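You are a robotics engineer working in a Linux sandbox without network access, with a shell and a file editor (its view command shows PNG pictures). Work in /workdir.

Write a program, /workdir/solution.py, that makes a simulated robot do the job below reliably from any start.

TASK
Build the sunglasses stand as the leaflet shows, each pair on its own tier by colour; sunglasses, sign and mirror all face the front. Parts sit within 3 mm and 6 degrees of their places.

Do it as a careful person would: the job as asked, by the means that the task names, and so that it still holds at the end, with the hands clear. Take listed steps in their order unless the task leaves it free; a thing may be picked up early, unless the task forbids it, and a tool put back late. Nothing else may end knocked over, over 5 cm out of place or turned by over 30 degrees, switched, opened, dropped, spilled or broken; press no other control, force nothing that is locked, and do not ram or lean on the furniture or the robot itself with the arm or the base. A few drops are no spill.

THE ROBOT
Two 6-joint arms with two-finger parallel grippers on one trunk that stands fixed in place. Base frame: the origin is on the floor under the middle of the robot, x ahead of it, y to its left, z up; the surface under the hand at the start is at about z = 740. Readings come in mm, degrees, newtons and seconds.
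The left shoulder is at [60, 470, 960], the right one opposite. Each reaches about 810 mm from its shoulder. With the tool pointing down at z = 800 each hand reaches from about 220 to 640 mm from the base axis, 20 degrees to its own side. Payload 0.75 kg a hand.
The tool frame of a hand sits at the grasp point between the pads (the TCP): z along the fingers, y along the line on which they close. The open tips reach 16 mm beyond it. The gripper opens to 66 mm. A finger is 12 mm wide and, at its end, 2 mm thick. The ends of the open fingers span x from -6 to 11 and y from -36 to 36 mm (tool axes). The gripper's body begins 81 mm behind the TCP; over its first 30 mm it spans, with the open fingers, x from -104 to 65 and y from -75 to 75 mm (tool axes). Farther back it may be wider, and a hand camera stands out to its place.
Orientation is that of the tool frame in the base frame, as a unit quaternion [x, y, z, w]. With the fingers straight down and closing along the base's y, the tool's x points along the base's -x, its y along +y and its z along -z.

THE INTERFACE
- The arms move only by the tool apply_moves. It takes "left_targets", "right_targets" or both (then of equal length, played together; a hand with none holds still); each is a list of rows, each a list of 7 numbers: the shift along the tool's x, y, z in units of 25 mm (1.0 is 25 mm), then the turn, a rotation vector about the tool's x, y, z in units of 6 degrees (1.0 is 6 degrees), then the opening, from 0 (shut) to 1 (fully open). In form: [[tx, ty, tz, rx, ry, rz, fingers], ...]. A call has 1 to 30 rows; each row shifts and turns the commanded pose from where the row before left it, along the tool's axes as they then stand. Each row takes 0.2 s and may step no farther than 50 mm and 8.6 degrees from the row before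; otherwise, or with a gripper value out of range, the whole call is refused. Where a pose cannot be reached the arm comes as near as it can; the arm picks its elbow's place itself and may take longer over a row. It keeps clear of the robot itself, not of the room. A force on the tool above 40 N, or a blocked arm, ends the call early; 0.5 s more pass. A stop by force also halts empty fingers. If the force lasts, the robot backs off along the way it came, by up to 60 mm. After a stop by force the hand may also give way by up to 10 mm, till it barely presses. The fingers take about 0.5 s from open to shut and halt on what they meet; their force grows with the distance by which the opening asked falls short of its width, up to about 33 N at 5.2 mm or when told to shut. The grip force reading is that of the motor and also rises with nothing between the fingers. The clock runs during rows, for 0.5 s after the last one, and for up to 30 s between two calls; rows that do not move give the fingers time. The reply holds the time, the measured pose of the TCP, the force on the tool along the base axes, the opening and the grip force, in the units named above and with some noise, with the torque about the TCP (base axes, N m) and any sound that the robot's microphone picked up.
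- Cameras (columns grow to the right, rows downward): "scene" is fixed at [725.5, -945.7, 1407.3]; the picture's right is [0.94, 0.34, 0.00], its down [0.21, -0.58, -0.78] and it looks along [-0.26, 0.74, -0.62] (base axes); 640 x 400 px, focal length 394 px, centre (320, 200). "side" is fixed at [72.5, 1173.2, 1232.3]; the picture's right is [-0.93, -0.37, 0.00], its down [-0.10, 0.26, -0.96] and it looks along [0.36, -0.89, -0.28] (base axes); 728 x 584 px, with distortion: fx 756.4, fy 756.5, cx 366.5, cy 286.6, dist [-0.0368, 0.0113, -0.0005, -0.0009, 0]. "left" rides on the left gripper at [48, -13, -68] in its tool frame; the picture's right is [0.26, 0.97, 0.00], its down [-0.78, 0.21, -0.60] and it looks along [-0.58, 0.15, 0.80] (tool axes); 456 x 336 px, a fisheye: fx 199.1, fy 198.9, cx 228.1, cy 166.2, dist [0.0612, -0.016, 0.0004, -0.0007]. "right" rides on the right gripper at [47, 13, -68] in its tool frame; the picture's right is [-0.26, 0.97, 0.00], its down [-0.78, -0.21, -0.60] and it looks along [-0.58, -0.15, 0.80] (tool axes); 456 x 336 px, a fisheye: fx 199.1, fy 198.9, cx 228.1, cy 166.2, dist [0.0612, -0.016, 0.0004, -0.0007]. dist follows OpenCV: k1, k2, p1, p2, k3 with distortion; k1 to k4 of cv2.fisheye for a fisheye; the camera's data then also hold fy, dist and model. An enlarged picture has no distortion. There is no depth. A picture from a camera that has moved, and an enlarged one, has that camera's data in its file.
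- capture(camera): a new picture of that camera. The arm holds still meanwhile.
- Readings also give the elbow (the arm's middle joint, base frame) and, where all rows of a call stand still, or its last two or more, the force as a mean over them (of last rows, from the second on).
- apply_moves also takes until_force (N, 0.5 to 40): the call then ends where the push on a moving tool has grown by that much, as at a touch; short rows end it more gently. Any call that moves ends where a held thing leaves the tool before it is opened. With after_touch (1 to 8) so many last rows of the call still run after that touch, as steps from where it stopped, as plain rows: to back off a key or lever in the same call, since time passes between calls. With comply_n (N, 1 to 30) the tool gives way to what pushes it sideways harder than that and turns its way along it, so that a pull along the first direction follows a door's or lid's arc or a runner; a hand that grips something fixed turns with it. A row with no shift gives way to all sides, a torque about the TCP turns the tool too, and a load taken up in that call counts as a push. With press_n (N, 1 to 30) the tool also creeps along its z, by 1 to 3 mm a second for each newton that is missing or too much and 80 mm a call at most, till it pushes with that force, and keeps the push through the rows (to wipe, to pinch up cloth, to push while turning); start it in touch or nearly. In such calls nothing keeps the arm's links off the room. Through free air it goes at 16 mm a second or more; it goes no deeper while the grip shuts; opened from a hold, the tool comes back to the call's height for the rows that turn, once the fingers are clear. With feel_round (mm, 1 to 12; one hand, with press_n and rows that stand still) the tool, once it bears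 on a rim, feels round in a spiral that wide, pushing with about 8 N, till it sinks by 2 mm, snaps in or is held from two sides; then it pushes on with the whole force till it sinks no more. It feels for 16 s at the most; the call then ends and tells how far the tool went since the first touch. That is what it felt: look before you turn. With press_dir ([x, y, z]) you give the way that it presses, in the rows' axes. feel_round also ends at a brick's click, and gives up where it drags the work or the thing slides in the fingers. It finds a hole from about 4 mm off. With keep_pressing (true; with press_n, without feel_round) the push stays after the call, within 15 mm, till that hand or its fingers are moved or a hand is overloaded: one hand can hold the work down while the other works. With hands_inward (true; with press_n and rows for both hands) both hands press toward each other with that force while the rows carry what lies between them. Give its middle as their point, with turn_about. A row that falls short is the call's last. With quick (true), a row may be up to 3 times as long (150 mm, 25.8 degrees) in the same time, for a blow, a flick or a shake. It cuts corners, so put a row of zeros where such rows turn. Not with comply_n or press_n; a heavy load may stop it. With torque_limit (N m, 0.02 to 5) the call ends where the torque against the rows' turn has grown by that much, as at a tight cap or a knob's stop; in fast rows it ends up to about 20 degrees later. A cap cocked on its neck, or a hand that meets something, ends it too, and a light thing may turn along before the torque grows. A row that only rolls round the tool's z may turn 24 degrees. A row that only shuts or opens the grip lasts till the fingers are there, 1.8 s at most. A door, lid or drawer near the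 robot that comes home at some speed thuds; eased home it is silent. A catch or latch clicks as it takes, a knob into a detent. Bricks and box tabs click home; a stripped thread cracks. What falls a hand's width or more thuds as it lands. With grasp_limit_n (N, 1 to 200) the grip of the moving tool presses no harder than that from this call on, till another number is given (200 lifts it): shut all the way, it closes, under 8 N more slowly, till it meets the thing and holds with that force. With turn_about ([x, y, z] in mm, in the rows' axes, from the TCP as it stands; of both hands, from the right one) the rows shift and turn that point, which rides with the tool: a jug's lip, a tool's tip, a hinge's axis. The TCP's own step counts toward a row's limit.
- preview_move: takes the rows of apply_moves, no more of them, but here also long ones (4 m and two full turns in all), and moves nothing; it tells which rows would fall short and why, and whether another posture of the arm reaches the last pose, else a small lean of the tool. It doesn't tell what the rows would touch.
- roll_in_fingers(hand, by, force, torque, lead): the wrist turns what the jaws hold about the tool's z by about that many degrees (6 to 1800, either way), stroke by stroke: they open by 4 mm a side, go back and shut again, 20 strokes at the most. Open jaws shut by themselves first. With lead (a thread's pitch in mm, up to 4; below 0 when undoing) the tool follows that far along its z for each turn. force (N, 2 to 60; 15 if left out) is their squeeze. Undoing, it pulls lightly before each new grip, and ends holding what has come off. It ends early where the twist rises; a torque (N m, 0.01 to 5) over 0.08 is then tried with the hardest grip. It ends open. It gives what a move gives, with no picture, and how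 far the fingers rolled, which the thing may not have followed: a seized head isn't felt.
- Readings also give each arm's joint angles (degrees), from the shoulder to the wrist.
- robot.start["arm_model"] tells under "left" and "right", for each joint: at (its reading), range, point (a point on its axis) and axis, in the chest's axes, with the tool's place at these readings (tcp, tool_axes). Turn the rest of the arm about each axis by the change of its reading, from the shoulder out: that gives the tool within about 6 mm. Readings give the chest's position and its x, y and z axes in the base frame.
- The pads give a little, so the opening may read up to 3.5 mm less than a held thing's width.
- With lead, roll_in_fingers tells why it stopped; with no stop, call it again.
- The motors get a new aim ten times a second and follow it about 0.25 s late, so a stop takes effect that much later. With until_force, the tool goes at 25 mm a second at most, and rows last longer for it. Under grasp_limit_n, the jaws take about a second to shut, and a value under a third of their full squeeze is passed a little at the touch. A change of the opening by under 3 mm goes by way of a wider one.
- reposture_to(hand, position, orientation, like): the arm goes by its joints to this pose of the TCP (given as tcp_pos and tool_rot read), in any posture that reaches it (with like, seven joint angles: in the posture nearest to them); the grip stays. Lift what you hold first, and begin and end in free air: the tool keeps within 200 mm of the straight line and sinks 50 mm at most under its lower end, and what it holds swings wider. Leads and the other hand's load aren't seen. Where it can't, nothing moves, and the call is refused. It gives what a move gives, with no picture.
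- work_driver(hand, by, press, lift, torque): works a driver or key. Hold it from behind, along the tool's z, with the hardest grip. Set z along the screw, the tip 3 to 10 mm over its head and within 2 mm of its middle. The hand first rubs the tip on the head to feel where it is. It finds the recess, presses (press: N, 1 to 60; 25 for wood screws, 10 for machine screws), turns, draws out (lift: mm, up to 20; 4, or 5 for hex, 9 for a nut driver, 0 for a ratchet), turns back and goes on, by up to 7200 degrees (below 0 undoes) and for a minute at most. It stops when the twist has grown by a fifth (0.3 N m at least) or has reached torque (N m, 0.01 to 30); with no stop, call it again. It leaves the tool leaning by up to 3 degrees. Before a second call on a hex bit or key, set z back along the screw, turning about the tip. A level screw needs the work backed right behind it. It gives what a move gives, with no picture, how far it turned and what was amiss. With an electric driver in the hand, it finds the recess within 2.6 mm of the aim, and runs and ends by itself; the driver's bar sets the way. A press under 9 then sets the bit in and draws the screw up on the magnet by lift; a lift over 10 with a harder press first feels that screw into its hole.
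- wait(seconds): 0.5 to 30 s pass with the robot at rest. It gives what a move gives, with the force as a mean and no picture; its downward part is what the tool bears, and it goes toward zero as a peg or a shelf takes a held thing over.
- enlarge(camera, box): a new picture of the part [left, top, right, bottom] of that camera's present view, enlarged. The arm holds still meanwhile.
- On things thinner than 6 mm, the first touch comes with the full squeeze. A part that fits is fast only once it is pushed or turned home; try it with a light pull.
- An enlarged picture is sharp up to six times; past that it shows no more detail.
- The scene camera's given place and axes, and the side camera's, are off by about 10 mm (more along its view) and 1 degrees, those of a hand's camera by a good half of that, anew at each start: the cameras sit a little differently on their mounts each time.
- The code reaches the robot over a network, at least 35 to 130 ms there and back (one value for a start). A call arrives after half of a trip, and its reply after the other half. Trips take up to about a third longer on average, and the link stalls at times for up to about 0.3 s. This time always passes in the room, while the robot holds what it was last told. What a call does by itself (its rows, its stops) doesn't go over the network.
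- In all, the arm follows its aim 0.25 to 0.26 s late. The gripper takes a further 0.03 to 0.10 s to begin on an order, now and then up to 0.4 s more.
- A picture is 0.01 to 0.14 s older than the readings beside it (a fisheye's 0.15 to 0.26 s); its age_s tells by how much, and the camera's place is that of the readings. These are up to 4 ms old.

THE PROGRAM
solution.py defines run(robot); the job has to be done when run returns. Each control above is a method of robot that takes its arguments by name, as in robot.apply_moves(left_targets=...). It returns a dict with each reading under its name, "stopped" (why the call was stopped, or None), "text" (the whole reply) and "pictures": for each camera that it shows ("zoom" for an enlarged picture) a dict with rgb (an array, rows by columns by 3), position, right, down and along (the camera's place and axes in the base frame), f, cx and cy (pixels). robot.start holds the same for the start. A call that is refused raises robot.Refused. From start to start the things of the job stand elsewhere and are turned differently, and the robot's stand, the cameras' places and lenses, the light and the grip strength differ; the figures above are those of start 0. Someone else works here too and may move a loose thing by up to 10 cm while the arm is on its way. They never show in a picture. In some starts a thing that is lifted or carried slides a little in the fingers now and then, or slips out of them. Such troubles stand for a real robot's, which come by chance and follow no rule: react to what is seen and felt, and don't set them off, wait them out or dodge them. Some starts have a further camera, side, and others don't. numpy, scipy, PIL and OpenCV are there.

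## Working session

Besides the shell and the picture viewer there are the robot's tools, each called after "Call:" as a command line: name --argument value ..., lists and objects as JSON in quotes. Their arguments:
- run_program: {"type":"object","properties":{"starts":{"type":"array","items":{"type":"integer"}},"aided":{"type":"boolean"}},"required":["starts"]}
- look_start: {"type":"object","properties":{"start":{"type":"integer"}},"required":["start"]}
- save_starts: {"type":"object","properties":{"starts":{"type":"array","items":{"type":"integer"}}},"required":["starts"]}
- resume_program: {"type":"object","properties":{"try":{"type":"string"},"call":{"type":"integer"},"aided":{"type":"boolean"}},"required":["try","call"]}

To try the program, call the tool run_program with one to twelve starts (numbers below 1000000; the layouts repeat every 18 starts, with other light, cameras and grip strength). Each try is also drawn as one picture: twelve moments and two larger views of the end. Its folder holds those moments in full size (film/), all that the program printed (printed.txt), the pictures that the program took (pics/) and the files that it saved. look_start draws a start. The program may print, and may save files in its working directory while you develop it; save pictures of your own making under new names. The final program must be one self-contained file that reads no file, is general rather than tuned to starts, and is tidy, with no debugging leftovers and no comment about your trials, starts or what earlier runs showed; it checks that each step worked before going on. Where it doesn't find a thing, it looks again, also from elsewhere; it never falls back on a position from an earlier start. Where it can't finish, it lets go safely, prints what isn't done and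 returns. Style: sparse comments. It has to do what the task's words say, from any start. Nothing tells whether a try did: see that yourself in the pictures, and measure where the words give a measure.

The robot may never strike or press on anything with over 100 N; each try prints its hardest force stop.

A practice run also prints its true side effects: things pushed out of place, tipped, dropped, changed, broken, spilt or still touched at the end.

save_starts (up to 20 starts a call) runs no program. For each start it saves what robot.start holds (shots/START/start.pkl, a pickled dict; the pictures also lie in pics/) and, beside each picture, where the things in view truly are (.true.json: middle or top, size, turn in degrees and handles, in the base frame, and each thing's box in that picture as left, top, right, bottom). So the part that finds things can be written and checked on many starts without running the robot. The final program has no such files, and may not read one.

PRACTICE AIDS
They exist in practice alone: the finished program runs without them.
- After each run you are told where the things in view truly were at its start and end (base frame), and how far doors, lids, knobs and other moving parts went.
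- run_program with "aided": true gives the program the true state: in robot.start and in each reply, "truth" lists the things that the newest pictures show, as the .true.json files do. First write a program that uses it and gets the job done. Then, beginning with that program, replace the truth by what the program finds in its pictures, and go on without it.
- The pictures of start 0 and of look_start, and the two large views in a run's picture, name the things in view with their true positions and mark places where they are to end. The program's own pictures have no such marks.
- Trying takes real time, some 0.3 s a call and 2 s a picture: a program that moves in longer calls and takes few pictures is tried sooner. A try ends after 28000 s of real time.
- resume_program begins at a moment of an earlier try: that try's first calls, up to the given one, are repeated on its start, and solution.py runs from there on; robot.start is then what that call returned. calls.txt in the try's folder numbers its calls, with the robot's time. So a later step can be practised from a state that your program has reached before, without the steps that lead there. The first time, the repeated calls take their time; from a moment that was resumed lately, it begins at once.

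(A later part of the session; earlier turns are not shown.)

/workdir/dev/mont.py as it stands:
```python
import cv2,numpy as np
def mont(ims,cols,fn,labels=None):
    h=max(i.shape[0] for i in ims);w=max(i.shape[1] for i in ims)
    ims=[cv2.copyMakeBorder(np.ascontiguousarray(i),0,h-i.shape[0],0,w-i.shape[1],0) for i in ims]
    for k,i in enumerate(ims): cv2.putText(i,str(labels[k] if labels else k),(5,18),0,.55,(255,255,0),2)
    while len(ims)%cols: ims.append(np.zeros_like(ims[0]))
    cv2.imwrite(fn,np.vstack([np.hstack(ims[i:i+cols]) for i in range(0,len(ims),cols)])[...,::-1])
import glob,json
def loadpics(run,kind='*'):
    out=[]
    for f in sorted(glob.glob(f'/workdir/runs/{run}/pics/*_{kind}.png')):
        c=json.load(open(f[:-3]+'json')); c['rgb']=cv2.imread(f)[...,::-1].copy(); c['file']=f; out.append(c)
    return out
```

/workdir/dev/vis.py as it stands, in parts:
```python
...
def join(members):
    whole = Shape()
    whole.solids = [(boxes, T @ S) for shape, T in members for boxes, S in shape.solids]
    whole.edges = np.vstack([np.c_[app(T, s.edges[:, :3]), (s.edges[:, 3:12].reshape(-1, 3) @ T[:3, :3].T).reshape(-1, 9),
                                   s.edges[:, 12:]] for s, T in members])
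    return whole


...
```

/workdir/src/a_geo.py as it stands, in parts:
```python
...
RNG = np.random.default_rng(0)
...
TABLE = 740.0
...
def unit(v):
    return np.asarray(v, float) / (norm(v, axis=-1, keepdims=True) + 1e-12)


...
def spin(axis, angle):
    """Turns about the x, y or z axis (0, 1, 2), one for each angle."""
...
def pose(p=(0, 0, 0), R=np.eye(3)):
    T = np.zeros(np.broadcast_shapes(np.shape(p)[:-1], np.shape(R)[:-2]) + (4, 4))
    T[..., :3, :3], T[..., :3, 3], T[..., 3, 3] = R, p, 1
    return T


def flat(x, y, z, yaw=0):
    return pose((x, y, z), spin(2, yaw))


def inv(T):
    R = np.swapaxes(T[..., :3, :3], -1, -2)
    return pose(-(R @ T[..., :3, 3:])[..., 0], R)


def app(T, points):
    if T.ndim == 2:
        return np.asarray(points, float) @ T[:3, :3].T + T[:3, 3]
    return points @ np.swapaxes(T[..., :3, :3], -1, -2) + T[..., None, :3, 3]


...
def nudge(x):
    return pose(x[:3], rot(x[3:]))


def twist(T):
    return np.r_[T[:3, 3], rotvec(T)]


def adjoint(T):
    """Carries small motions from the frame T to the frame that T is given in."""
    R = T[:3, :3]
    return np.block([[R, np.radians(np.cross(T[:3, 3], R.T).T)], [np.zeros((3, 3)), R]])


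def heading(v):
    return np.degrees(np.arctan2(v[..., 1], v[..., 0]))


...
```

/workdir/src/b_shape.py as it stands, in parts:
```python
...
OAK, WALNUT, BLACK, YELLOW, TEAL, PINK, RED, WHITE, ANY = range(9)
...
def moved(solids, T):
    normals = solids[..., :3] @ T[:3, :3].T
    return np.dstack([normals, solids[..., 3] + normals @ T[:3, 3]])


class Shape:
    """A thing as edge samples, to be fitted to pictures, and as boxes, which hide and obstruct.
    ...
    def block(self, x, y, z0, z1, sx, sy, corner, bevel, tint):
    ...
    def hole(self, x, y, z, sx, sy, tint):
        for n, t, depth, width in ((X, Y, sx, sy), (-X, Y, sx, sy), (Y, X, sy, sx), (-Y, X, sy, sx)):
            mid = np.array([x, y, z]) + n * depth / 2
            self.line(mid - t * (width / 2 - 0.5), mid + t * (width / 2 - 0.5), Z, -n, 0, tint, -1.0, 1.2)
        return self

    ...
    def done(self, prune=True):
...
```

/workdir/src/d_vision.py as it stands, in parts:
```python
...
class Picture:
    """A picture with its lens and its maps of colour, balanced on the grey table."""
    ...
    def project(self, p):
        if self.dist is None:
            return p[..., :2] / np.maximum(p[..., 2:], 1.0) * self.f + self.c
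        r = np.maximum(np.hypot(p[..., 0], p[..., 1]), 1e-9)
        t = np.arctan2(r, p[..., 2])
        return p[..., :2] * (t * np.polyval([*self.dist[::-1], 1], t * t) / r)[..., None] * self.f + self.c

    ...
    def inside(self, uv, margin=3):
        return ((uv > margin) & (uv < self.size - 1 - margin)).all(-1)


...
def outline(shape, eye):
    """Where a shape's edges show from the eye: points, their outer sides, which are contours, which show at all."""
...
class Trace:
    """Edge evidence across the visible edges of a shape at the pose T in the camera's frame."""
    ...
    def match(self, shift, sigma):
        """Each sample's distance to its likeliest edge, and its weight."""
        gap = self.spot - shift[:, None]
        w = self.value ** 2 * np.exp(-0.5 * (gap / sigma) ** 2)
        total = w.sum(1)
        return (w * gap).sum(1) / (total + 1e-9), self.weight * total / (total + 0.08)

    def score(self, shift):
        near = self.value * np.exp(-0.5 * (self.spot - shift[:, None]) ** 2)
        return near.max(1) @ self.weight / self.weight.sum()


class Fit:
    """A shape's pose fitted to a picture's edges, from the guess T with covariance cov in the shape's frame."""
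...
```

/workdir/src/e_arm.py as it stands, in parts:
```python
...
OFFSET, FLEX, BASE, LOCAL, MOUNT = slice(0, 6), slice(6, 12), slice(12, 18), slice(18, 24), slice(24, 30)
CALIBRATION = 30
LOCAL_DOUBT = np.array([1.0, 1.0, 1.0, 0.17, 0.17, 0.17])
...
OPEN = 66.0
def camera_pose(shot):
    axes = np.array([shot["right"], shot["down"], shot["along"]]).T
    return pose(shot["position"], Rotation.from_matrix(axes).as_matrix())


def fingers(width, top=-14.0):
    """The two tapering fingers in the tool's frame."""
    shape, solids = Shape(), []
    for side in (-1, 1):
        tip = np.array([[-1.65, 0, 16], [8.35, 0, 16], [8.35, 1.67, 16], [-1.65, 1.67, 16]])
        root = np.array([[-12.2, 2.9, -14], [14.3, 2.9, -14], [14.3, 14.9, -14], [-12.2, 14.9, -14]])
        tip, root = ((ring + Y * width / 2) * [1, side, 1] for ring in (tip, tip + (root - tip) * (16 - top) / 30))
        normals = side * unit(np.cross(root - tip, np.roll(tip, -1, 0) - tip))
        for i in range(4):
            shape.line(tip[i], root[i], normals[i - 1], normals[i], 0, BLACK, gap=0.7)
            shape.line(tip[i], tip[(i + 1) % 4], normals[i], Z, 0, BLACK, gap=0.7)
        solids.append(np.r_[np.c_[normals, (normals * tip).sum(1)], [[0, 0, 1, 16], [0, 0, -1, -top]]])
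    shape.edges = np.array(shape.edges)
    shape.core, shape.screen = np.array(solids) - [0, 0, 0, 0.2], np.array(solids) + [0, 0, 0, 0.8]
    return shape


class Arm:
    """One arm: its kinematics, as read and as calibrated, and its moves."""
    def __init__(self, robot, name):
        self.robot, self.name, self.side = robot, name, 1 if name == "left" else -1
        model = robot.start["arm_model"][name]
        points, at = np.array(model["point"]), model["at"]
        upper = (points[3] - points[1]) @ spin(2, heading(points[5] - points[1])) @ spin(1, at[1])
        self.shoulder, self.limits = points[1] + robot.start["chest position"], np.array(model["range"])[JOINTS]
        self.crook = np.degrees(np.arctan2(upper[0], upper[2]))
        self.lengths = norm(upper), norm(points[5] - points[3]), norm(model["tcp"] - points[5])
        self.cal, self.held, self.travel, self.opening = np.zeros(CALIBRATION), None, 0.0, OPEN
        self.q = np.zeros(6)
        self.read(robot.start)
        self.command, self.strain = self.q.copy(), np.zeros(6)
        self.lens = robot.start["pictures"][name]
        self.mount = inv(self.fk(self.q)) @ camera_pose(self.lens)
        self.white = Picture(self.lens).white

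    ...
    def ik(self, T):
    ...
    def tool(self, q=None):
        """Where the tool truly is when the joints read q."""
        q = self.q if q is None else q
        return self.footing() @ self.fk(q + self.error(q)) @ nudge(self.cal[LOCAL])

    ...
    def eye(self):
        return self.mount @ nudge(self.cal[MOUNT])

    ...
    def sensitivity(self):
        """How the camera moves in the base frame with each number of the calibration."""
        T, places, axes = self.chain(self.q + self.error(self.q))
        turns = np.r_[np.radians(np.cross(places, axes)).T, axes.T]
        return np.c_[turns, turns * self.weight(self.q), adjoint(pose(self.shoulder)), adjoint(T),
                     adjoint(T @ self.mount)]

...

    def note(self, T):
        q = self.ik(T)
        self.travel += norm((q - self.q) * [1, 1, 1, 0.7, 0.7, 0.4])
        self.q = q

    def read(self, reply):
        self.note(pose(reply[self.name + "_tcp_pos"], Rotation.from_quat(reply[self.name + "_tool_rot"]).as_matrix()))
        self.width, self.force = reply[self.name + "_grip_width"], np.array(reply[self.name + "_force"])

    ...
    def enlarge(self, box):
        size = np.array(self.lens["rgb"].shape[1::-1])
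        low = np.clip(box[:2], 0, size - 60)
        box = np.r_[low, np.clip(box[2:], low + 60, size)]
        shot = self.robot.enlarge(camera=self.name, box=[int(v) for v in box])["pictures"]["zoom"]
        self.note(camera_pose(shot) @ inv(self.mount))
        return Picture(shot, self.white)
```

```bash
cd /workdir/src; cat > c_parts.py <<'E'
from b_shape import *  #D

# ---------------------------------------------------------------- the kit (origin under the middle, front along -y)


def plinth():
    shape = Shape().block(0, 0, 0, 22, 120, 172, 8, 0.3, BLACK).hole(0, -74, 22, 82, 5, ANY)
    return shape.block(0, 26, 22, 36, 24, 48, 2, 0.2, WALNUT).block(0, 26, 36, 74, 12, 22, 0.3, 0.8, WALNUT).done()


def beam():
    shape = Shape().block(0, 0, 0, 11.5, 28, 158, 4, 0.5, OAK).block(0, 0, 11.5, 24, 24, 48, 3, 0.5, OAK)
    for y in (-67, 67):
        shape.block(0, y, 11.5, 20.5, 18, 7, 0.8, 0.8, OAK)
    return shape.hole(0, 0, 24, 12.6, 22.6, OAK).done()


def temple_bar():
    shape = Shape().block(0, 0, 0, 10, 166, 24, 0.8, 0.8, OAK).hole(0, 0, 10, 18.6, 7.6, OAK)
    for x in (-79.5, 79.5):
        shape.block(x, 0, 10, 17, 7, 24, 0.8, 0.8, OAK)
    return shape.done()


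def grooved_bar():
    shape = Shape().block(0, 0, 0, 10, 120, 24, 0.8, 0.8, WALNUT).hole(0, 0, 10, 18.6, 7.6, WALNUT)
    for y in (-8.8, 8.8):
        shape.block(0, y, 10, 15, 120, 6.4, 0.8, 0.8, WALNUT)
    return shape.done()


def post():
    return Shape().block(0, 0, 0, 54, 24, 48, 2, 0.2, WALNUT).block(0, 0, 54, 92, 12, 22, 0.3, 0.8, WALNUT).done()


def cap():
    return Shape().block(0, 0, 0, 56, 52, 36, 4, 0.5, OAK).hole(0, 0, 56, 38, 6, OAK).done()


SHAPES = {"plinth": plinth(), "beam": beam(), "temple bar": temple_bar(), "grooved bar": grooved_bar(),
          "post": post(), "cap": cap()}
E
cat > f_world.py <<'E'
from c_parts import *  #D
from e_arm import *  #D

# ---------------------------------------------------------------- what is known of the arms and the parts

CALIBRATION_DOUBT = np.r_[[2.5, 2, 2, 3, 2, 3], [0, 0.15, 0.3, 0.5, 0.8, 0], [3, 3, 3, 0.3, 0.3, 0.3], LOCAL_DOUBT,
                          [4, 4, 9, 0.6, 0.6, 0.6]]
MODEL_DOUBT = np.array([0.15, 0.15, 0.2, 0.2, 0.2, 0.15])


def on_table(shift, turn):
    return np.array([shift, shift, 0.2, 0.1, 0.1, turn])


class Part:
    """A thing and its pose: in the base frame, or in the tool's frame while a hand holds it."""

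    def __init__(self, kind, shape, T, span):
        self.kind, self.shape, self.T, self.span = kind, shape, T, span
        self.hand, self.built, self.score = None, False, 0.0

    def where(self):
        return self.hand.tool() @ self.T if self.hand else self.T


class World:
    """One Kalman filter over both arms' calibration and the poses of all parts."""

    def __init__(self, arms):
        self.arms, self.parts, self.cov = arms, [], np.zeros((0, 0))
        for arm in arms:
            arm.span, arm.seen_from = self.extend(CALIBRATION), arm.q
            self.cov[arm.span, arm.span] = np.diag(CALIBRATION_DOUBT ** 2)

    def extend(self, n):
        self.cov = np.pad(self.cov, (0, n))
        return slice(len(self.cov) - n, len(self.cov))

    def add(self, kind, T, doubt):
        part = Part(kind, SHAPES[kind], T, self.extend(6))
        self.parts.append(part)
        self.put(part, T, doubt)
        return part

    def put(self, part, T, doubt, hand=None, link=None):
        """Sets a part's pose anew; link tells how it moves with the filter's other numbers."""
        part.T, part.hand = T, hand
        link = np.zeros((6, len(self.cov))) if link is None else link
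        shared = link @ self.cov
        own = shared @ link.T
        self.cov[part.span], self.cov[:, part.span] = shared, shared.T
        self.cov[part.span, part.span] = own
        self.blur(part, doubt)

    def blur(self, part, doubt):
        """Adds doubt, given along the axes of the base or, for a held part, at the fingertips."""
        frame = inv(part.T) @ pose((3, 0, 12) if part.hand else part.T[:3, 3])
        root = adjoint(frame) * doubt
        self.cov[part.span, part.span] += root @ root.T

    def age(self, arm):
        """The part of an arm's error that the calibration lacks changes as the arm moves."""
        way = norm((arm.q - arm.seen_from) * [1, 1, 1, 0.7, 0.7, 0.4])
        kept = np.exp(-(way / 50) ** 2 - way / 400 - 0.001)
        rows = np.arange(arm.span.start, arm.span.stop)
        local = rows[LOCAL]
        self.cov[local] *= kept
        self.cov[:, local] *= kept
        self.cov[local, local] += (1 - kept ** 2) * LOCAL_DOUBT ** 2
        self.cov[rows, rows] += (1 - kept ** 2) * (0.01 * CALIBRATION_DOUBT) ** 2
        arm.cal[LOCAL] *= kept
        arm.seen_from = arm.q

    def predict(self, arm, part):
        """A part's pose in an arm's camera, and how that depends on the filter's numbers."""
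        link = np.zeros((6, len(self.cov)))
        if part.span:
            link[:, part.span] = np.eye(6)
        if part.hand is arm:
            T = inv(arm.eye()) @ part.T
            link[:, arm.span][:, MOUNT] = -adjoint(inv(T))
        else:
            T = inv(arm.camera()) @ part.T
            link[:, arm.span] = -adjoint(inv(part.T)) @ arm.sensitivity()
        return T, link

    def absorb(self, arm, part, fit):
        total = np.zeros(len(self.cov))
        for _ in range(2):
            T, link = self.predict(arm, part)
            sight = unit(inv(T)[:3, 3] - part.shape.centre)
            floor = np.diag(MODEL_DOUBT ** 2)
            floor[:3, :3] += np.outer(sight, sight) * (0.003 * norm(T[:3, 3])) ** 2
            shared = self.cov @ link.T
            gain = shared @ np.linalg.inv(np.eye(6) + fit.info @ (link @ shared + floor))
            step = gain @ (fit.info @ (twist(inv(T) @ fit.T) + link @ total) + fit.pull) - total
            total += step
            for other in self.arms:
                other.cal += step[other.span]
            for other in self.parts:
                other.T = other.T @ nudge(step[other.span])
        self.cov -= gain @ fit.info @ shared.T
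        self.cov = (self.cov + self.cov.T) / 2
        part.score = fit.score

    def screens(self, arm, part):
        """The solids that may hide a part from an arm's camera, in that camera's frame."""
        view = inv(arm.camera())
        solids = [moved(fingers(arm.width, -60).screen, inv(arm.eye()))]
        target = app(view @ part.where(), part.shape.centre)
        for other in self.parts:
            T = view @ other.where()
            centre = app(T, other.shape.centre)
            along = np.clip(centre @ target / (target @ target), 0, 1)
            if other is not part and norm(centre - along * target) < other.shape.radius + along * part.shape.radius:
                solids.append(moved(other.shape.screen, T))
        return np.concatenate(solids)

    def fit(self, arm, pic, part, extra=0.0):
        T, link = self.predict(arm, part)
        cov = 2 * link @ self.cov @ link.T + np.diag((2 * MODEL_DOUBT) ** 2) + extra
        return Fit(pic, part.shape, T, cov, self.screens(arm, part))

    def locate_camera(self, arm, pic):
        """Finds how the camera sits on the hand, from a picture of the fingers."""
        tips = Part("fingers", fingers(arm.width), np.eye(4), None)
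        tips.hand = arm
        T, link = self.predict(arm, tips)
        fit = Fit(pic, tips.shape, T, link @ self.cov @ link.T + np.diag(MODEL_DOUBT ** 2), tips.shape.core[:0])
        if fit.score > 0.25:
            self.absorb(arm, tips, fit)
        return fit

    def silhouettes(self, arm, pic, parts):
        mask, view = np.zeros(pic.rgb.shape[:2], np.uint8), inv(arm.camera())
        hulls = [app(inv(arm.eye()), points) for points in np.split(fingers(arm.width, -45).edges[:, :3], 2)]
        for part in parts:
            hulls += list(app(view @ part.where(), part.shape.corners).reshape(-1, 8, 3))
        for points in hulls:
            if points[:, 2].min() > 1:
                cv2.fillConvexPoly(mask, cv2.convexHull(pic.project(points).clip(-9000, 9000).astype(np.int32)), 1)
        return cv2.dilate(mask, np.ones((5, 5), np.uint8)) > 0

    def proposals(self, arm, pic, shape, rest, known, allowed):
        """Poses on the table at which the shape lies within unexplained patches of its own colour."""
        E = shape.edges[(shape.edges[:, 14] > 0.5) & (shape.edges[:, 13] < WHITE)]
        E = E[RNG.choice(len(E), 70, replace=False)]
        points, tints = app(rest, E[:, :3] - 0.5 * (E[:, 6:9] + E[:, 9:12])), E[:, 13].astype(int)
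        key = tints[tints != BLACK][0]
        patch = cv2.morphologyEx(((pic.tints[key] > 0.5) & ~known).astype(np.uint8), cv2.MORPH_OPEN, np.ones((2, 2)))
        pixels = np.argwhere(patch)[:, ::-1]
        if len(pixels) < 60:
            return []
        camera = arm.camera()
        scale = (camera[2, 3] - TABLE) / pic.f[0]
        costs = {}
        for tint in set(tints):
            gap = cv2.distanceTransform((pic.tints[tint] < 0.5).astype(np.uint8), cv2.DIST_L2, 3)
            costs[tint] = np.pad(np.where(known, 0.45, np.minimum(gap * scale / 5, 1)), 1, constant_values=0.45)

        def cost(cloud):
            T = inv(camera) @ pose(np.c_[cloud[:, :2], np.full(len(cloud), TABLE)], spin(2, cloud[:, 2]))
            uv = np.clip(np.rint(pic.project(app(T, points))) + 1, 0, pic.size + 1).astype(int)
            return sum(costs[t][uv[:, tints == t, 1], uv[:, tints == t, 0]].sum(1) for t in costs) / len(points)

        yaw, anchor = RNG.uniform(0, 360, 2500), RNG.choice(points[tints == key], 2500)
        rays = pic.rays(RNG.choice(pixels, 2500)) @ camera[:3, :3].T
        hits = camera[:3, 3] + rays * (TABLE + anchor[:, 2:] - camera[2, 3]) / np.minimum(rays[:, 2:], -0.05)
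        cloud = np.c_[(hits - (spin(2, yaw) @ anchor[..., None])[..., 0])[:, :2], yaw]
        cloud = cloud[allowed(cloud[:, :2])]
        for keep, jitter in ((24, 7), (16, 4), (10, 2), (8, 1), (6, 0)):
            if not len(cloud):
                return []
            value = cost(cloud)
            leaders = []
            while len(leaders) < keep and value.min() < (0.7 if jitter else 0.3):
                leaders.append(cloud[value.argmin()])
                offset = cloud - leaders[-1]
                value[(norm(offset[:, :2], axis=1) < 18) & (abs((offset[:, 2] + 180) % 360 - 180) < 25)] = 1
            cloud = np.repeat(np.reshape(leaders, (-1, 3)), 40 if jitter else 1, 0)
            cloud = cloud + jitter * RNG.normal(size=cloud.shape) * (np.arange(len(cloud)) % 40 > 0)[:, None]
        return [flat(x, y, TABLE, yaw) @ rest for x, y, yaw in cloud]

    def guess(self, arm, pic, kind, T):
        """Fits a shape near a pose that was proposed from this same picture."""
        part = Part(kind, SHAPES[kind], T, None)
        seen, link = self.predict(arm, part)
        root = adjoint(inv(T) @ pose(T[:3, 3])) * on_table(60, 30)
        sight, up = unit(inv(seen)[:3, 3] - part.shape.centre), T[2, :3]
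        info = np.linalg.inv(2 * link @ self.cov @ link.T + root @ root.T + np.diag(MODEL_DOUBT ** 2))
        across = np.c_[np.eye(3) - np.outer(sight, sight)] @ adjoint(pose(-part.shape.centre))[:3]
        info += across.T @ across / 3 ** 2
        info[3:, 3:] += np.outer(up, up) / 4 ** 2
        return Fit(pic, part.shape, seen, np.linalg.inv(info), self.screens(arm, part))

    def search(self, arm, pic, wanted, allowed):
        """Adds the parts that this picture shows, of the wanted (kind, resting pose) pairs."""
        known, found = self.silhouettes(arm, pic, self.parts), []
        camera = arm.camera()
        fits = [(self.guess(arm, pic, kind, T), kind, rest) for kind, rest in wanted
                for T in self.proposals(arm, pic, SHAPES[kind], rest, known, allowed)]
        self.tried = fits  #D
        for fit, kind, rest in sorted(fits, key=lambda f: -f[0].score):
            if fit.score < 0.3 or fit.share < 0.55 * fit.expected or fit.n < 40:
                continue
            T = arm.camera() @ fit.T
            middle = pic.project(app(fit.T, fit.shape_points))
            middle = middle[pic.inside(middle, 0)].astype(int)
            if len(middle) < 0.75 * len(fit.shape_points) or known[middle[:, 1], middle[:, 0]].mean() > 0.5:
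                continue
            level = T @ inv(rest)
            part = self.add(kind, flat(*level[:2, 3], TABLE, heading(level[:3, 0])) @ rest, on_table(60, 30))
            self.absorb(arm, part, fit)
            found.append(part)
            known = self.silhouettes(arm, pic, self.parts)
        return found
E
python - <<'E'
s=open('/workdir/src/f_world.py').read()
s=s.replace("fit.shape_points","points").replace("            T = arm.camera() @ fit.T\n","            T, points = arm.camera() @ fit.T, SHAPES[kind].edges[::5, :3]\n").replace("        camera = arm.camera()\n        fits =","        fits =")
open('/workdir/src/f_world.py','w').write(s)
s=open('/workdir/src/e_arm.py').read()
s=s.replace('''    def note(self, T):
        q = self.ik(T)
        self.travel += norm((q - self.q) * [1, 1, 1, 0.7, 0.7, 0.4])
        self.q = q

''','').replace('''self.note(pose(reply[self.name + "_tcp_pos"], Rotation.from_quat(reply[self.name + "_tool_rot"]).as_matrix()))''','''R = Rotation.from_quat(reply[self.name + "_tool_rot"]).as_matrix()
        self.q = self.ik(pose(reply[self.name + "_tcp_pos"], R))''').replace("self.note(camera_pose(shot) @ inv(self.mount))","self.q = self.ik(camera_pose(shot) @ inv(self.mount))").replace("self.cal, self.held, self.travel, self.opening = np.zeros(CALIBRATION), None, 0.0, OPEN\n        self.q = np.zeros(6)\n","self.cal, self.held, self.opening = np.zeros(CALIBRATION), None, OPEN\n")
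open('/workdir/src/e_arm.py','w').write(s)
E
cat > /workdir/dev/dv.py <<'E'
import sys,pickle,time,json,glob; sys.path[:0]=['/workdir/src','/workdir/dev']
from f_world import *
from mont import *
np.set_printoptions(precision=2,suppress=True,linewidth=170)
def draw(im,pic,shape,T,screens=None,col=(255,0,0),k=1):
    tr=Trace(pic,shape,T,np.zeros((0,6,4)) if screens is None else screens,3,3000)
    for (u,v),c in zip(tr.uv,tr.contour): cv2.circle(im,(int(round(((u+.5)*k-.5)*8)),int(round(((v+.5)*k-.5)*8))),5,col if c else (0,255,255),-1,cv2.LINE_AA,3)
def overlay(W,arm,pic,k=1):
    im=cv2.resize(pic.rgb,None,fx=k,fy=k,interpolation=cv2.INTER_CUBIC)
    for p in W.parts:
        if p.hand in(None,arm): draw(im,pic,p.shape,W.predict(arm,p)[0],W.screens(arm,p),k=k)
    return im
def truth(st):
    d={}
    for f in glob.glob(f'/workdir/shots/{st%18}/pics/*.true.json'):
        j=json.load(open(f)); j=j if isinstance(j,list) else j.get('things',j)
        for t in j: d[t['name'],tuple(t.get('middle',t.get('top')))]=t
    return list(d.values())
E
cat > /workdir/dev/u1.py <<'E'
from dv import *
out={}
for st in (0,18,36):
  D=pickle.load(open(f'/workdir/runs/006_start{st}/log.pkl','rb')); rb=type('r',(),dict(start=D['start']))
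  A={n:Arm(rb,n) for n in('right','left')}; W=World(list(A.values())); t0=time.time()
  L=sorted(D['log'],key=lambda l:(l['name']!='fingers',l['name']!='any'))
  for l in L:
    a=A[l['arm']]; a.q=a.ik(camera_pose(l['pic'])@inv(a.mount)); a.width=l['width']; pic=Picture(l['pic'],a.white); W.age(a)
    if l['name']=='fingers':
        if l['pic']['f']>300 and a.width>10: f=W.locate_camera(a,pic); print('%.2f'%f.score,end=' ')
        continue
    if l['name']=='gripper': continue
    for p in W.parts:
        f=W.fit(a,pic,p)
        if f.score>.3 and f.n>40 and f.strain<5: W.absorb(a,p,f)
    n=W.search(a,pic,[(k,np.eye(4)) for k in SHAPES],lambda xy:(abs(xy[:,1])<700))
    if n: print([(p.kind,round(p.score,2)) for p in n],end='')
  print('\ntime',time.time()-t0)
  for a in A.values(): print(a.name,a.cal[OFFSET],a.cal[FLEX],a.cal[BASE],a.cal[MOUNT])
  if st==0:
    for p in W.parts: print(p.kind,p.T[:3,3],heading(p.T[:3,0]).round(1))
  views=[]
  for l in D['log']:
    if l['name'] in('fingers','gripper'): continue
    a=A[l['arm']]; a.q=a.ik(camera_pose(l['pic'])@inv(a.mount)); a.width=l['width']; pic=Picture(l['pic'],a.white); W.age(a)
    for p in W.parts:
        f=W.fit(a,pic,p)
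        if f.score>.3 and f.n>40 and f.strain<5: W.absorb(a,p,f)
    views.append(dict(name=l['name'],shot=l['pic'],white=a.white,C=a.camera(),fing=moved(fingers(a.width,-60).screen,inv(a.eye())),parts=[(p.kind,p.T.copy()) for p in W.parts]))
  out[st]=views
pickle.dump(out,open('/workdir/dev/views.pkl','wb'))
E
cd /workdir/dev; export OMP_NUM_THREADS=1 OPENBLAS_NUM_THREADS=1; python u1.py; head -c 600 ../shots/0/pics/000_scene.true.json
```

```text
{"time_s": 0.0, "things": [{"name": "stand plinth", "centre": [432.0, -114.0, 777.0], "size": [120.0, 172.0, 74.0], "yaw": 70.0, "tilt": 0, "foot_top_z": [740.0, 814.0], "box": [280, 154, 352, 204]}, {"name": "tier beam", "centre": [685.0, -315.0, 752.0], "size": [28.0, 158.0, 24.0], "yaw": -149.0, "tilt": 0, "foot_top_z": [740.0, 764.0], "box": [374, 227, 409, 282]}, {"name": "grooved bar", "centre": [727.0, -490.0, 747.0], "size": [120.0, 24.0, 15.0], "yaw": -98.0, "tilt": 0, "foot_top_z": [740.0, 755.0], "box": [376, 294, 409, 352]}, {"name": "temple bar", "centre": [511.0, -484.0, 748.0], Traceback (most recent call last):
  File "/workdir/dev/u1.py", line 10, in <module>
    if l['pic']['f']>300 and a.width>10: f=W.locate_camera(a,pic); print('%.2f'%f.score,end=' ')
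                                           ~~~~~~~~~~~~~~~^^^^^^^
  File "/workdir/src/f_world.py", line 131, in locate_camera
    self.absorb(arm, tips, fit)
    ~~~~~~~~~~~^^^^^^^^^^^^^^^^
  File "/workdir/src/f_world.py", line 91, in absorb
    sight = unit(inv(T)[:3, 3] - part.shape.centre)
                                 ^^^^^^^^^^^^^^^^^
AttributeError: 'Shape' object has no attribute 'centre'
```

```bash
cd /workdir/src; python - <<'E'
s=open('e_arm.py').read()
s=s.replace("    shape.edges = np.array(shape.edges)\n","    shape.edges, shape.centre = np.array(shape.edges), np.zeros(3)\n")
open('e_arm.py','w').write(s)
s=open('../dev/dv.py').read()
s=s.replace("d[t['name'],tuple(t.get('middle',t.get('top')))]=t","d[t['name'],tuple(t.get('centre',[0]))]=t")
open('../dev/dv.py','w').write(s)
E
cd /workdir/dev; export OMP_NUM_THREADS=1 OPENBLAS_NUM_THREADS=1; python u1.py; python -c "
from dv import *
for t in truth(0): print(t['name'],t['centre'],t['yaw'],t.get('tilt'),t['size'])"
```

```text
0.74 0.75 0.76 0.78 0.80 0.80 0.79 0.75 [('post', np.float64(0.65)), ('temple bar', np.float64(0.5)), ('plinth', np.float64(0.5)), ('temple bar', np.float64(0.49)), ('temple bar', np.float64(0.45)), ('temple bar', np.float64(0.44)), ('temple bar', np.float64(0.43)), ('temple bar', np.float64(0.42))][('post', np.float64(0.6)), ('grooved bar', np.float64(0.51)), ('grooved bar', np.float64(0.47)), ('temple bar', np.float64(0.32))][('beam', np.float64(0.56)), ('grooved bar', np.float64(0.49)), ('beam', np.float64(0.44))][('cap', np.float64(0.59)), ('grooved bar', np.float64(0.51)), ('temple bar', np.float64(0.51)), ('temple bar', np.float64(0.49)), ('temple bar', np.float64(0.46))][('post', np.float64(0.65))][('grooved bar', np.float64(0.39))][('cap', np.float64(0.38))][('beam', np.float64(0.49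))][('temple bar', np.float64(0.5))][('temple bar', np.float64(0.46))][('grooved bar', np.float64(0.33))][('beam', np.float64(0.39)), ('grooved bar', np.float64(0.33))][('grooved bar', np.float64(0.37))][('grooved bar', np.float64(0.37))][('temple bar', np.float64(0.37))][('cap', np.float64(0.32))][('temple bar', np.float64(0.41)), ('temple bar', np.float64(0.34))][('post', np.float64(0.37))][('post', np.float64(0.32))][('temple bar', np.float64(0.48))][('temple bar', np.float64(0.41)), ('grooved bar', np.float64(0.31))][('grooved bar', np.float64(0.5)), ('grooved bar', np.float64(0.32))][('beam', np.float64(0.42))][('post', np.float64(0.47)), ('beam', np.float64(0.36))][('grooved bar', np.float64(0.32))][('grooved bar', np.float64(0.69)), ('plinth', np.float64(0.34))]
time 71.4698224067688
right [ 1.61  0.51 -0.56 -4.46 -0.28  2.55] [ 0.   -0.   -0.1   0.11 -0.19  0.  ] [ 2.78  7.33  3.88 -0.2   0.33  0.02] [-4.01 -2.8   4.76  0.19  0.33  0.6 ]
left [ 0.2   0.55 -0.58 -0.04 -0.53  2.1 ] [ 0.   -0.02  0.05  0.01 -0.12  0.  ] [ 3.47  9.71  7.84 -0.1   0.    0.  ] [-2.41 -2.55 -7.03 -0.08 -0.29  0.16]
post [594.23  -8.92 740.26] -43.7
temple bar [433.57 510.24 740.02] -167.1
plinth [ 437.31 -106.07  740.26] 69.9
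temple bar [339.59 474.58 739.45] -177.7
temple bar [327.06 311.76 739.9 ] -71.6
temple bar [309.46 371.08 739.91] 106.2
temple bar [533.99 293.15 740.03] 15.1
temple bar [532.9  304.7  740.05] -164.8
post [291.89 -33.02 740.95] 63.2
grooved bar [ 486.66 -272.47  740.1 ] -133.6
grooved bar [ 686.86 -124.34  739.99] -102.8
temple bar [ 691.62 -309.17  740.09] -58.8
beam [ 339.43 -304.3   740.13] -88.8
grooved bar [609.11 476.7  740.  ] 82.1
beam [ 693.15 -309.61  739.73] 31.1
cap [ 415.08 -542.08  739.58] -40.7
grooved bar [ 735.26 -485.39  740.21] 82.3
temple bar [ 630.79 -503.57  739.63] 86.2
temple bar [ 517.92 -480.08  739.77] -90.3
temple bar [ 563.15 -505.63  739.71] 90.1
post [ 315.91 -247.    740.35] -95.2
grooved bar [ 735.47 -485.1   740.03] 82.0
cap [415.92 645.1  739.97] -153.9
beam [ 303.42 -447.46  739.84] -23.6
temple bar [771.42 236.53 740.  ] 54.7
temple bar [743.69 143.72 740.  ] -142.2
grooved bar [633.61 317.02 740.  ] -131.4
beam [3139.74  651.81  740.01] -98.8
grooved bar [2149.93 -176.26  740.  ] 164.1
grooved bar [660.83 273.28 740.01] -160.9
grooved bar [756.79 360.02 739.99] -110.9
temple bar [808.15 101.09 739.99] -163.2
cap [5082.39 -389.73  740.  ] -56.0
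temple bar [1441.46  447.92  740.  ] 46.6
temple bar [1279.72  291.6   740.  ] 43.3
post [1974.74  -18.73  740.01] 75.1
post [2602.24 -398.52  740.01] -125.2
temple bar [938.35  67.75 740.01] 0.2
temple bar [989.24  19.81 740.  ] 170.5
grooved bar [1010.71  367.24  739.99] 62.7
grooved bar [996.37 606.69 739.96] 79.7
grooved bar [962.64 518.58 739.98] -114.9
beam [3242.51 -427.98  740.  ] 101.6
post [2740.34  231.84  740.  ] -89.2
beam [951.59 -25.91 740.  ] 68.8
grooved bar [1939.29  678.84  740.  ] 23.8
grooved bar [1139.85  138.7   740.  ] 71.2
plinth [899.33 202.84 740.  ] 76.9
0.81 0.76 0.75 0.77 0.80 0.76 0.78 0.81 [('post', np.float64(0.66)), ('plinth', np.float64(0.53)), ('temple bar', np.float64(0.52)), ('cap', np.float64(0.36))][('post', np.float64(0.7)), ('grooved bar', np.float64(0.57)), ('temple bar', np.float64(0.47)), ('grooved bar', np.float64(0.47)), ('temple bar', np.float64(0.45)), ('beam', np.float64(0.41)), ('temple bar', np.float64(0.4))][('post', np.float64(0.69)), ('beam', np.float64(0.62)), ('grooved bar', np.float64(0.42))][('cap', np.float64(0.64)), ('grooved bar', np.float64(0.53))][('beam', np.float64(0.55))][('cap', np.float64(0.3))][('temple bar', np.float64(0.5)), ('temple bar', np.float64(0.31))][('grooved bar', np.float64(0.47))][('temple bar', np.float64(0.47)), ('beam', np.float64(0.43)), ('temple bar', np.float64(0.38))][('grooved bar', np.float64(0.33))][('grooved bar', np.float64(0.35))][('cap', np.float64(0.46))][('cap', np.float64(0.43)), ('cap', np.float64(0.37))]
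time 40.4564106464386
right [ 1.92  1.19 -0.52 -4.41 -0.25  2.49] [ 0.   -0.02 -0.17 -0.    0.19  0.  ] [ 3.21  1.6   3.39 -0.24 -0.19  0.03] [ -3.82   1.9  -12.47   0.02   0.4    0.99]
left [ 0.45  0.33  0.3   0.   -0.71  2.33] [ 0.    0.01 -0.12  0.14  0.1   0.  ] [-1.43  3.91  4.8  -0.05  0.05  0.01] [ 3.8   6.16  3.56  0.03  0.3  -0.1 ]
0.83 0.79 0.81 0.82 0.78 0.78 0.78 0.76 [('post', np.float64(0.65)), ('post', np.float64(0.58)), ('temple bar', np.float64(0.52)), ('temple bar', np.float64(0.51)), ('temple bar', np.float64(0.46)), ('temple bar', np.float64(0.38)), ('cap', np.float64(0.37)), ('plinth', np.float64(0.32))][('grooved bar', np.float64(0.62)), ('post', np.float64(0.6)), ('temple bar', np.float64(0.53)), ('grooved bar', np.float64(0.51)), ('temple bar', np.float64(0.5)), ('temple bar', np.float64(0.47))][('grooved bar', np.float64(0.5)), ('beam', np.float64(0.49))][('cap', np.float64(0.64)), ('grooved bar', np.float64(0.55))][('beam', np.float64(0.47))][('post', np.float64(0.68)), ('temple bar', np.float64(0.39)), ('temple bar', np.float64(0.34))][('cap', np.float64(0.33))][('beam', np.float64(0.58)), ('cap', np.float64(0.3))][('plinth', np.float64(0.72)), ('cap', np.float64(0.34)), ('post', np.float64(0.34)), ('beam', np.float64(0.32))][('grooved bar', np.float64(0.4)), ('beam', np.float64(0.35))][('grooved bar', np.float64(0.49)), ('grooved bar', np.float64(0.43)), ('beam', np.float64(0.42)), ('beam', np.float64(0.31))][('grooved bar', np.float64(0.37))][('post', np.float64(0.57))][('grooved bar', np.float64(0.31))][('beam', np.float64(0.39))][('grooved bar', np.float64(0.39))][('grooved bar', np.float64(0.51)), ('temple bar', np.float64(0.44))][('beam', np.float64(0.45))][('cap', np.float64(0.43)), ('post', np.float64(0.32))][('beam', np.float64(0.53)),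 ('cap', np.float64(0.38)), ('grooved bar', np.float64(0.35))][('cap', np.float64(0.31))][('temple bar', np.float64(0.52)), ('grooved bar', np.float64(0.48)), ('temple bar', np.float64(0.43))][('grooved bar', np.float64(0.46))]
time 69.28107905387878
right [ 8.7   1.63 -0.36 -4.32 -0.21  2.41] [ 0.   -0.04 -0.29  0.08  0.06  0.  ] [-4.2   9.31  6.27 -0.05 -0.01  0.13] [ 1.72  4.8   8.78 -0.32  0.42  0.15]
left [ 5.65 -2.25  0.91 -0.66  1.26 -6.68] [ 0.    0.23 -0.82 -1.92  3.15  0.  ] [ -4.47 -19.66 -10.92  -0.03  -0.21   0.08] [  0.13  -2.16 -12.13   1.26  -0.31   0.15]
stand plinth [432.0, -114.0, 777.0] 70.0 0 [120.0, 172.0, 74.0]
tier beam [685.0, -315.0, 752.0] -149.0 0 [28.0, 158.0, 24.0]
grooved bar [727.0, -490.0, 747.0] -98.0 0 [120.0, 24.0, 15.0]
temple bar [511.0, -484.0, 748.0] -90.0 0 [166.0, 24.0, 17.0]
show sunglasses [337.0, 263.0, 762.0] -73.0 0 [143.0, 6.0, 44.0]
stand post [311.0, -253.0, 786.0] 85.0 0 [24.0, 48.0, 92.0]
tier beam [334.0, -310.0, 752.0] -89.0 0 [28.0, 158.0, 24.0]
grooved bar [480.0, -278.0, 747.0] 46.0 0 [120.0, 24.0, 15.0]
temple bar [555.0, -509.0, 748.0] 90.0 0 [166.0, 24.0, 17.0]
show sunglasses [348.0, 71.0, 761.0] -99.0 0 [143.0, 6.0, 43.0]
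stand post [287.0, -41.0, 786.0] -117.0 0 [24.0, 48.0, 92.0]
tier beam [299.0, -452.0, 752.0] 156.0 0 [28.0, 158.0, 24.0]
grooved bar [678.0, -131.0, 747.0] 77.0 0 [120.0, 24.0, 15.0]
temple bar [623.0, -507.0, 748.0] -94.0 0 [166.0, 24.0, 17.0]
show sunglasses [490.0, 115.0, 763.0] -97.0 0 [143.0, 6.0, 47.0]
stand post [586.0, -17.0, 786.0] 136.0 0 [24.0, 48.0, 92.0]
```

```bash
cd /workdir/dev; cat > u1.py <<'E'
from dv import *
KIND={'stand plinth':'plinth','tier beam':'beam','grooved bar':'grooved bar','temple bar':'temple bar','stand post':'post'}
out={}
for st in (0,18,36):
  D=pickle.load(open(f'/workdir/runs/006_start{st}/log.pkl','rb')); rb=type('r',(),dict(start=D['start']))
  A={n:Arm(rb,n) for n in('right','left')}; W=World(list(A.values())); t0=time.time()
  for t in truth(st):
    if t['name'] in KIND: W.add(KIND[t['name']],flat(*t['centre'][:2],740,t['yaw']),on_table(.4,.4))
  W.add('cap',flat(409,-546,740,-41),on_table(3,3))
  L=sorted(D['log'],key=lambda l:(l['name']!='fingers',l['name']!='any'))
  views=[]
  for rep in (0,1):
   for l in L:
    a=A[l['arm']]; a.q=a.ik(camera_pose(l['pic'])@inv(a.mount)); a.width=l['width']; pic=Picture(l['pic'],a.white); W.age(a)
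    if l['name']=='fingers':
        if l['pic']['f']>300 and a.width>10 and not rep: f=W.locate_camera(a,pic)
        continue
    if l['name']=='gripper': continue
    sc=[]
    for p in sorted(W.parts,key=lambda p:p.kind!='post'):
        f=W.fit(a,pic,p); sc.append((f.score,f.n))
        if f.score>.42 and f.n>60 and f.strain<5 and f.share>.4: W.absorb(a,p,f)
    if rep: views.append(dict(name=l['name'],shot=l['pic'],white=a.white,C=a.camera(),fing=moved(fingers(a.width,-60).screen,inv(a.eye())),parts=[(p.kind,p.T.copy(),s) for p,s in zip(W.parts,sc)]))
  print('time',time.time()-t0)
  for a in A.values(): print(a.name,a.cal[OFFSET],a.cal[FLEX],a.cal[BASE],a.cal[MOUNT])
  print(twist(W.parts[-1].T))
  out[st]=views
pickle.dump(out,open('/workdir/dev/views.pkl','wb'))
E
cat > bb.py <<'E'
from dv import *; import b_shape as B
def build(mk,p,ref=None):
    if ref is None:
        B.COUNTS.clear(); s=mk(type('g',(),p)).done(True); s.counts=list(B.COUNTS); return s
    B.FIX[:]=ref.counts; s=mk(type('g',(),p)).done(False); B.FIX.clear()
    E=s.edges[ref.keep]; foot=ref.edges[:,14]==0.3
    E[foot,:3]+=(E[foot,6:9]+E[foot,9:12])*E[foot,12:13]; E[foot,9:12]=Z;E[foot,12]=0; s.edges=E
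    return s
def adjust(mk,p,names,views,sigmas=(4,3,3,2,2,1.5,1.5,1,1,1),prior=1.5,sd=(1,1,1,.3,.3,.3),shared=None):
    # views: [pic,T,screens]; optional shared: 6 sigmas of a pose error common to all views
    p=dict(p); p0=dict(p); k=len(names); T0=[v[1].copy() for v in views]; sh=np.zeros(6)
    for sg in sigmas:
        s=build(mk,p); alt=[build(mk,{**p,n:p[n]+.02},s) for n in names]
        N=k+6*len(views)+6; H=np.zeros((N,N)); g=np.zeros(N); sc=[]
        for i,v in enumerate(views):
            pic,T,scr=v; tr=Trace(pic,s,T,scr,int(3*sg+3),900); eye=inv(T)[:3,3]; sl=slice(k+6*i,k+6*i+6)
            if tr.n>5:
                J=np.zeros((tr.n,N))
                for j,a in enumerate(alt): J[:,j]=((pic.project(app(T,outline(a,eye)[0][tr.rows]))-tr.uv)*tr.normal).sum(1)/.02
                J[abs(J)>90]=0; J[:,sl]=tr.slope
                r,w=tr.match(np.zeros(tr.n),sg); w=w*.3/sg**2; H+=(J.T*w)@J; g+=(J.T*w)@r; sc.append(tr.score(np.zeros(tr.n)))
            A=np.zeros((6,N)); A[:,sl]=np.eye(6); A[:,-6:]=-np.eye(6); Wt=np.diag(1/np.array(sd)**2.)
            H+=A.T@Wt@A; g+=A.T@Wt@twist(inv(T)@T0[i]@nudge(sh))
        Ws=np.diag(1/np.array(shared if shared is not None else [1e-3]*6)**2.); H[-6:,-6:]+=Ws; g[-6:]-=Ws@sh
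        pr=np.array([.05 if n.endswith('_') else 1 for n in names])*prior
        H[:k,:k]+=np.diag(1/pr**2); g[:k]+=np.array([p0[n]-p[n] for n in names])/pr**2
        d=np.linalg.solve(H,g)*1.2; sh+=d[-6:]
        for j,n in enumerate(names): p[n]+=d[j]
        for i,v in enumerate(views): v[1]=v[1]@nudge(d[k+6*i:k+6*i+6])
    s=np.sqrt(np.diag(np.linalg.inv(H)))
    print(' '.join(f'{n}={p[n]:.2f}({s[j]:.2f})' for j,n in enumerate(names)),'score',np.percentile(sc,[10,50,90]).round(2),len(sc),'shared',sh)
    return p
def show(s,views,fn,cols=4,k=1,crop=0):
    ims=[]
    for v in views:
        kk=k
        if crop:
            uv=v[0].project(app(v[1],s.corners)); lo=np.clip(uv.min(0)-8,0,440).astype(int); hi=np.clip(uv.max(0)+8,16,456).astype(int); kk=max(1,int(crop/(hi-lo).max()))
        im=cv2.resize(v[0].rgb,None,fx=kk,fy=kk,interpolation=cv2.INTER_CUBIC); draw(im,v[0],s,v[1],v[2],k=kk)
        ims.append(im[lo[1]*kk:hi[1]*kk,lo[0]*kk:hi[0]*kk] if crop else im)
    if fn: mont(ims,cols,fn)
    return ims
V=pickle.load(open('/workdir/dev/views.pkl','rb'))
def views_of(kind,most=24):
    out=[]
    for st in V:
        for v in V[st]:
            for i,(k,T,(sc,n)) in enumerate(v['parts']):
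                Tc=inv(v['C'])@T
                if k==kind and sc>.3 and n>120: out.append((v['shot']['f']/norm(Tc[:3,3])*min(n,300)**.5,v,Tc,i))
    out.sort(key=lambda o:-o[0])
    return [[Picture(v['shot'],v['white']),Tc,np.concatenate([v['fing']]+[moved(SHAPES[k].screen,inv(v['C'])@T) for j,(k,T,_) in enumerate(v['parts']) if j!=i])] for _,v,Tc,i in out[:most]]
E
cat > u2.py <<'E'
from bb import *
def beam(g):
    s=Shape().block(0,0,0,g.h,28,158,g.c,g.b,OAK).block(0,0,g.h,24,g.bw,g.bl,g.bc,g.b,OAK)
    for y in(-g.ty,g.ty): s.block(0,y,g.h,g.th,g.tx,g.tw,g.tc,g.tb,OAK)
    return s.hole(0,0,24,g.hx,g.hy,OAK)
P=dict(h=11.5,c=4,b=.5,bw=24,bl=48,bc=3,ty=67,th=20.5,tx=18,tw=7,tc=.8,tb=.8,hx=12.6,hy=22.6)
v=views_of('beam'); P=adjust(beam,P,list(P),v); show(build(beam,P),v[:6],'/workdir/v/z.png',3,crop=620)
def cap(g): return Shape().block(0,0,0,g.h,g.x,g.y,g.c,g.b,OAK).hole(0,0,g.h,g.hx,g.hy,OAK)
P=dict(h=56,x=52,y=36,c=4,b=.5,hx=38,hy=6)
v=views_of('cap'); P=adjust(cap,P,list(P),v,sigmas=(8,8,6,6,4,4,3,3,2,2,1.5,1,1),prior=4,shared=(3,3,.1,.1,.1,3)); show(build(cap,P),v[:8],'/workdir/v/m0.png',4,crop=420)
E
python u1.py; python u2.py
```

```text
time 59.17194199562073
right [ 1.51  0.84 -0.63 -4.46 -0.25  2.56] [ 0.   -0.   -0.09  0.04  0.29  0.  ] [-4.12  2.85  2.7  -0.26 -0.14  0.02] [-3.92 -2.61  4.97  0.38  0.36  0.6 ]
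left [ 0.08  0.3  -0.84 -0.02 -0.52  2.03] [ 0.   -0.01  0.18  0.04 -0.33  0.  ] [-2.06  2.99  5.1  -0.14  0.03  0.  ] [-2.07 -2.38 -6.76 -0.08 -0.26  0.17]
[ 408.61 -546.98  739.56    0.03   -0.16  -40.73]
time 47.01996898651123
right [ 1.47  1.03 -0.37 -4.39 -0.27  2.45] [ 0.   -0.01 -0.17 -0.01  0.37  0.  ] [-4.71  2.14  2.7  -0.25 -0.22  0.02] [ -3.4    1.91 -12.68   0.03   0.43   0.99]
left [ 0.05  0.3   0.1   0.02 -0.68  2.33] [ 0.    0.   -0.07  0.15  0.04  0.  ] [-3.5   3.1   4.44  0.03  0.09  0.  ] [ 3.78  6.13  3.59 -0.    0.29 -0.11]
[ 408.62 -546.86  739.52   -0.09   -0.1   -40.58]
time 42.14176940917969
right [ 1.43  0.9  -0.25 -4.34 -0.28  2.44] [ 0.    0.   -0.19 -0.18  0.22  0.  ] [-4.58  3.53  1.77 -0.22 -0.24  0.02] [ 1.72  5.05  8.26 -0.31  0.37  0.14]
left [ 0.06  0.35  0.11 -0.   -0.75  2.15] [ 0.   -0.02 -0.05  0.14  0.14  0.  ] [-2.01  3.07  5.33  0.13  0.1   0.  ] [  1.3   -3.16 -13.51   0.7   -0.5    0.25]
[ 408.65 -546.8   739.54   -0.05   -0.08  -40.31]
h=12.93(0.55) c=3.77(1.15) b=3.72(0.45) bw=24.76(0.52) bl=49.43(0.60) bc=3.53(1.37) ty=70.11(0.28) th=17.11(0.96) tx=22.95(0.71) tw=15.06(0.50) tc=0.42(1.33) tb=2.42(1.26) hx=12.62(0.27) hy=22.54(0.36) score [0.45 0.57 0.68] 15 shared [ 0.  0. -0.  0. -0. -0.]
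h=53.11(0.21) x=51.47(0.17) y=37.50(0.15) c=2.18(0.32) b=-0.21(0.25) hx=36.78(0.16) hy=6.84(0.07) score [0.64 0.7  0.76] 24 shared [ 0.61 -0.31  0.04 -0.11 -0.01 -0.31]
```

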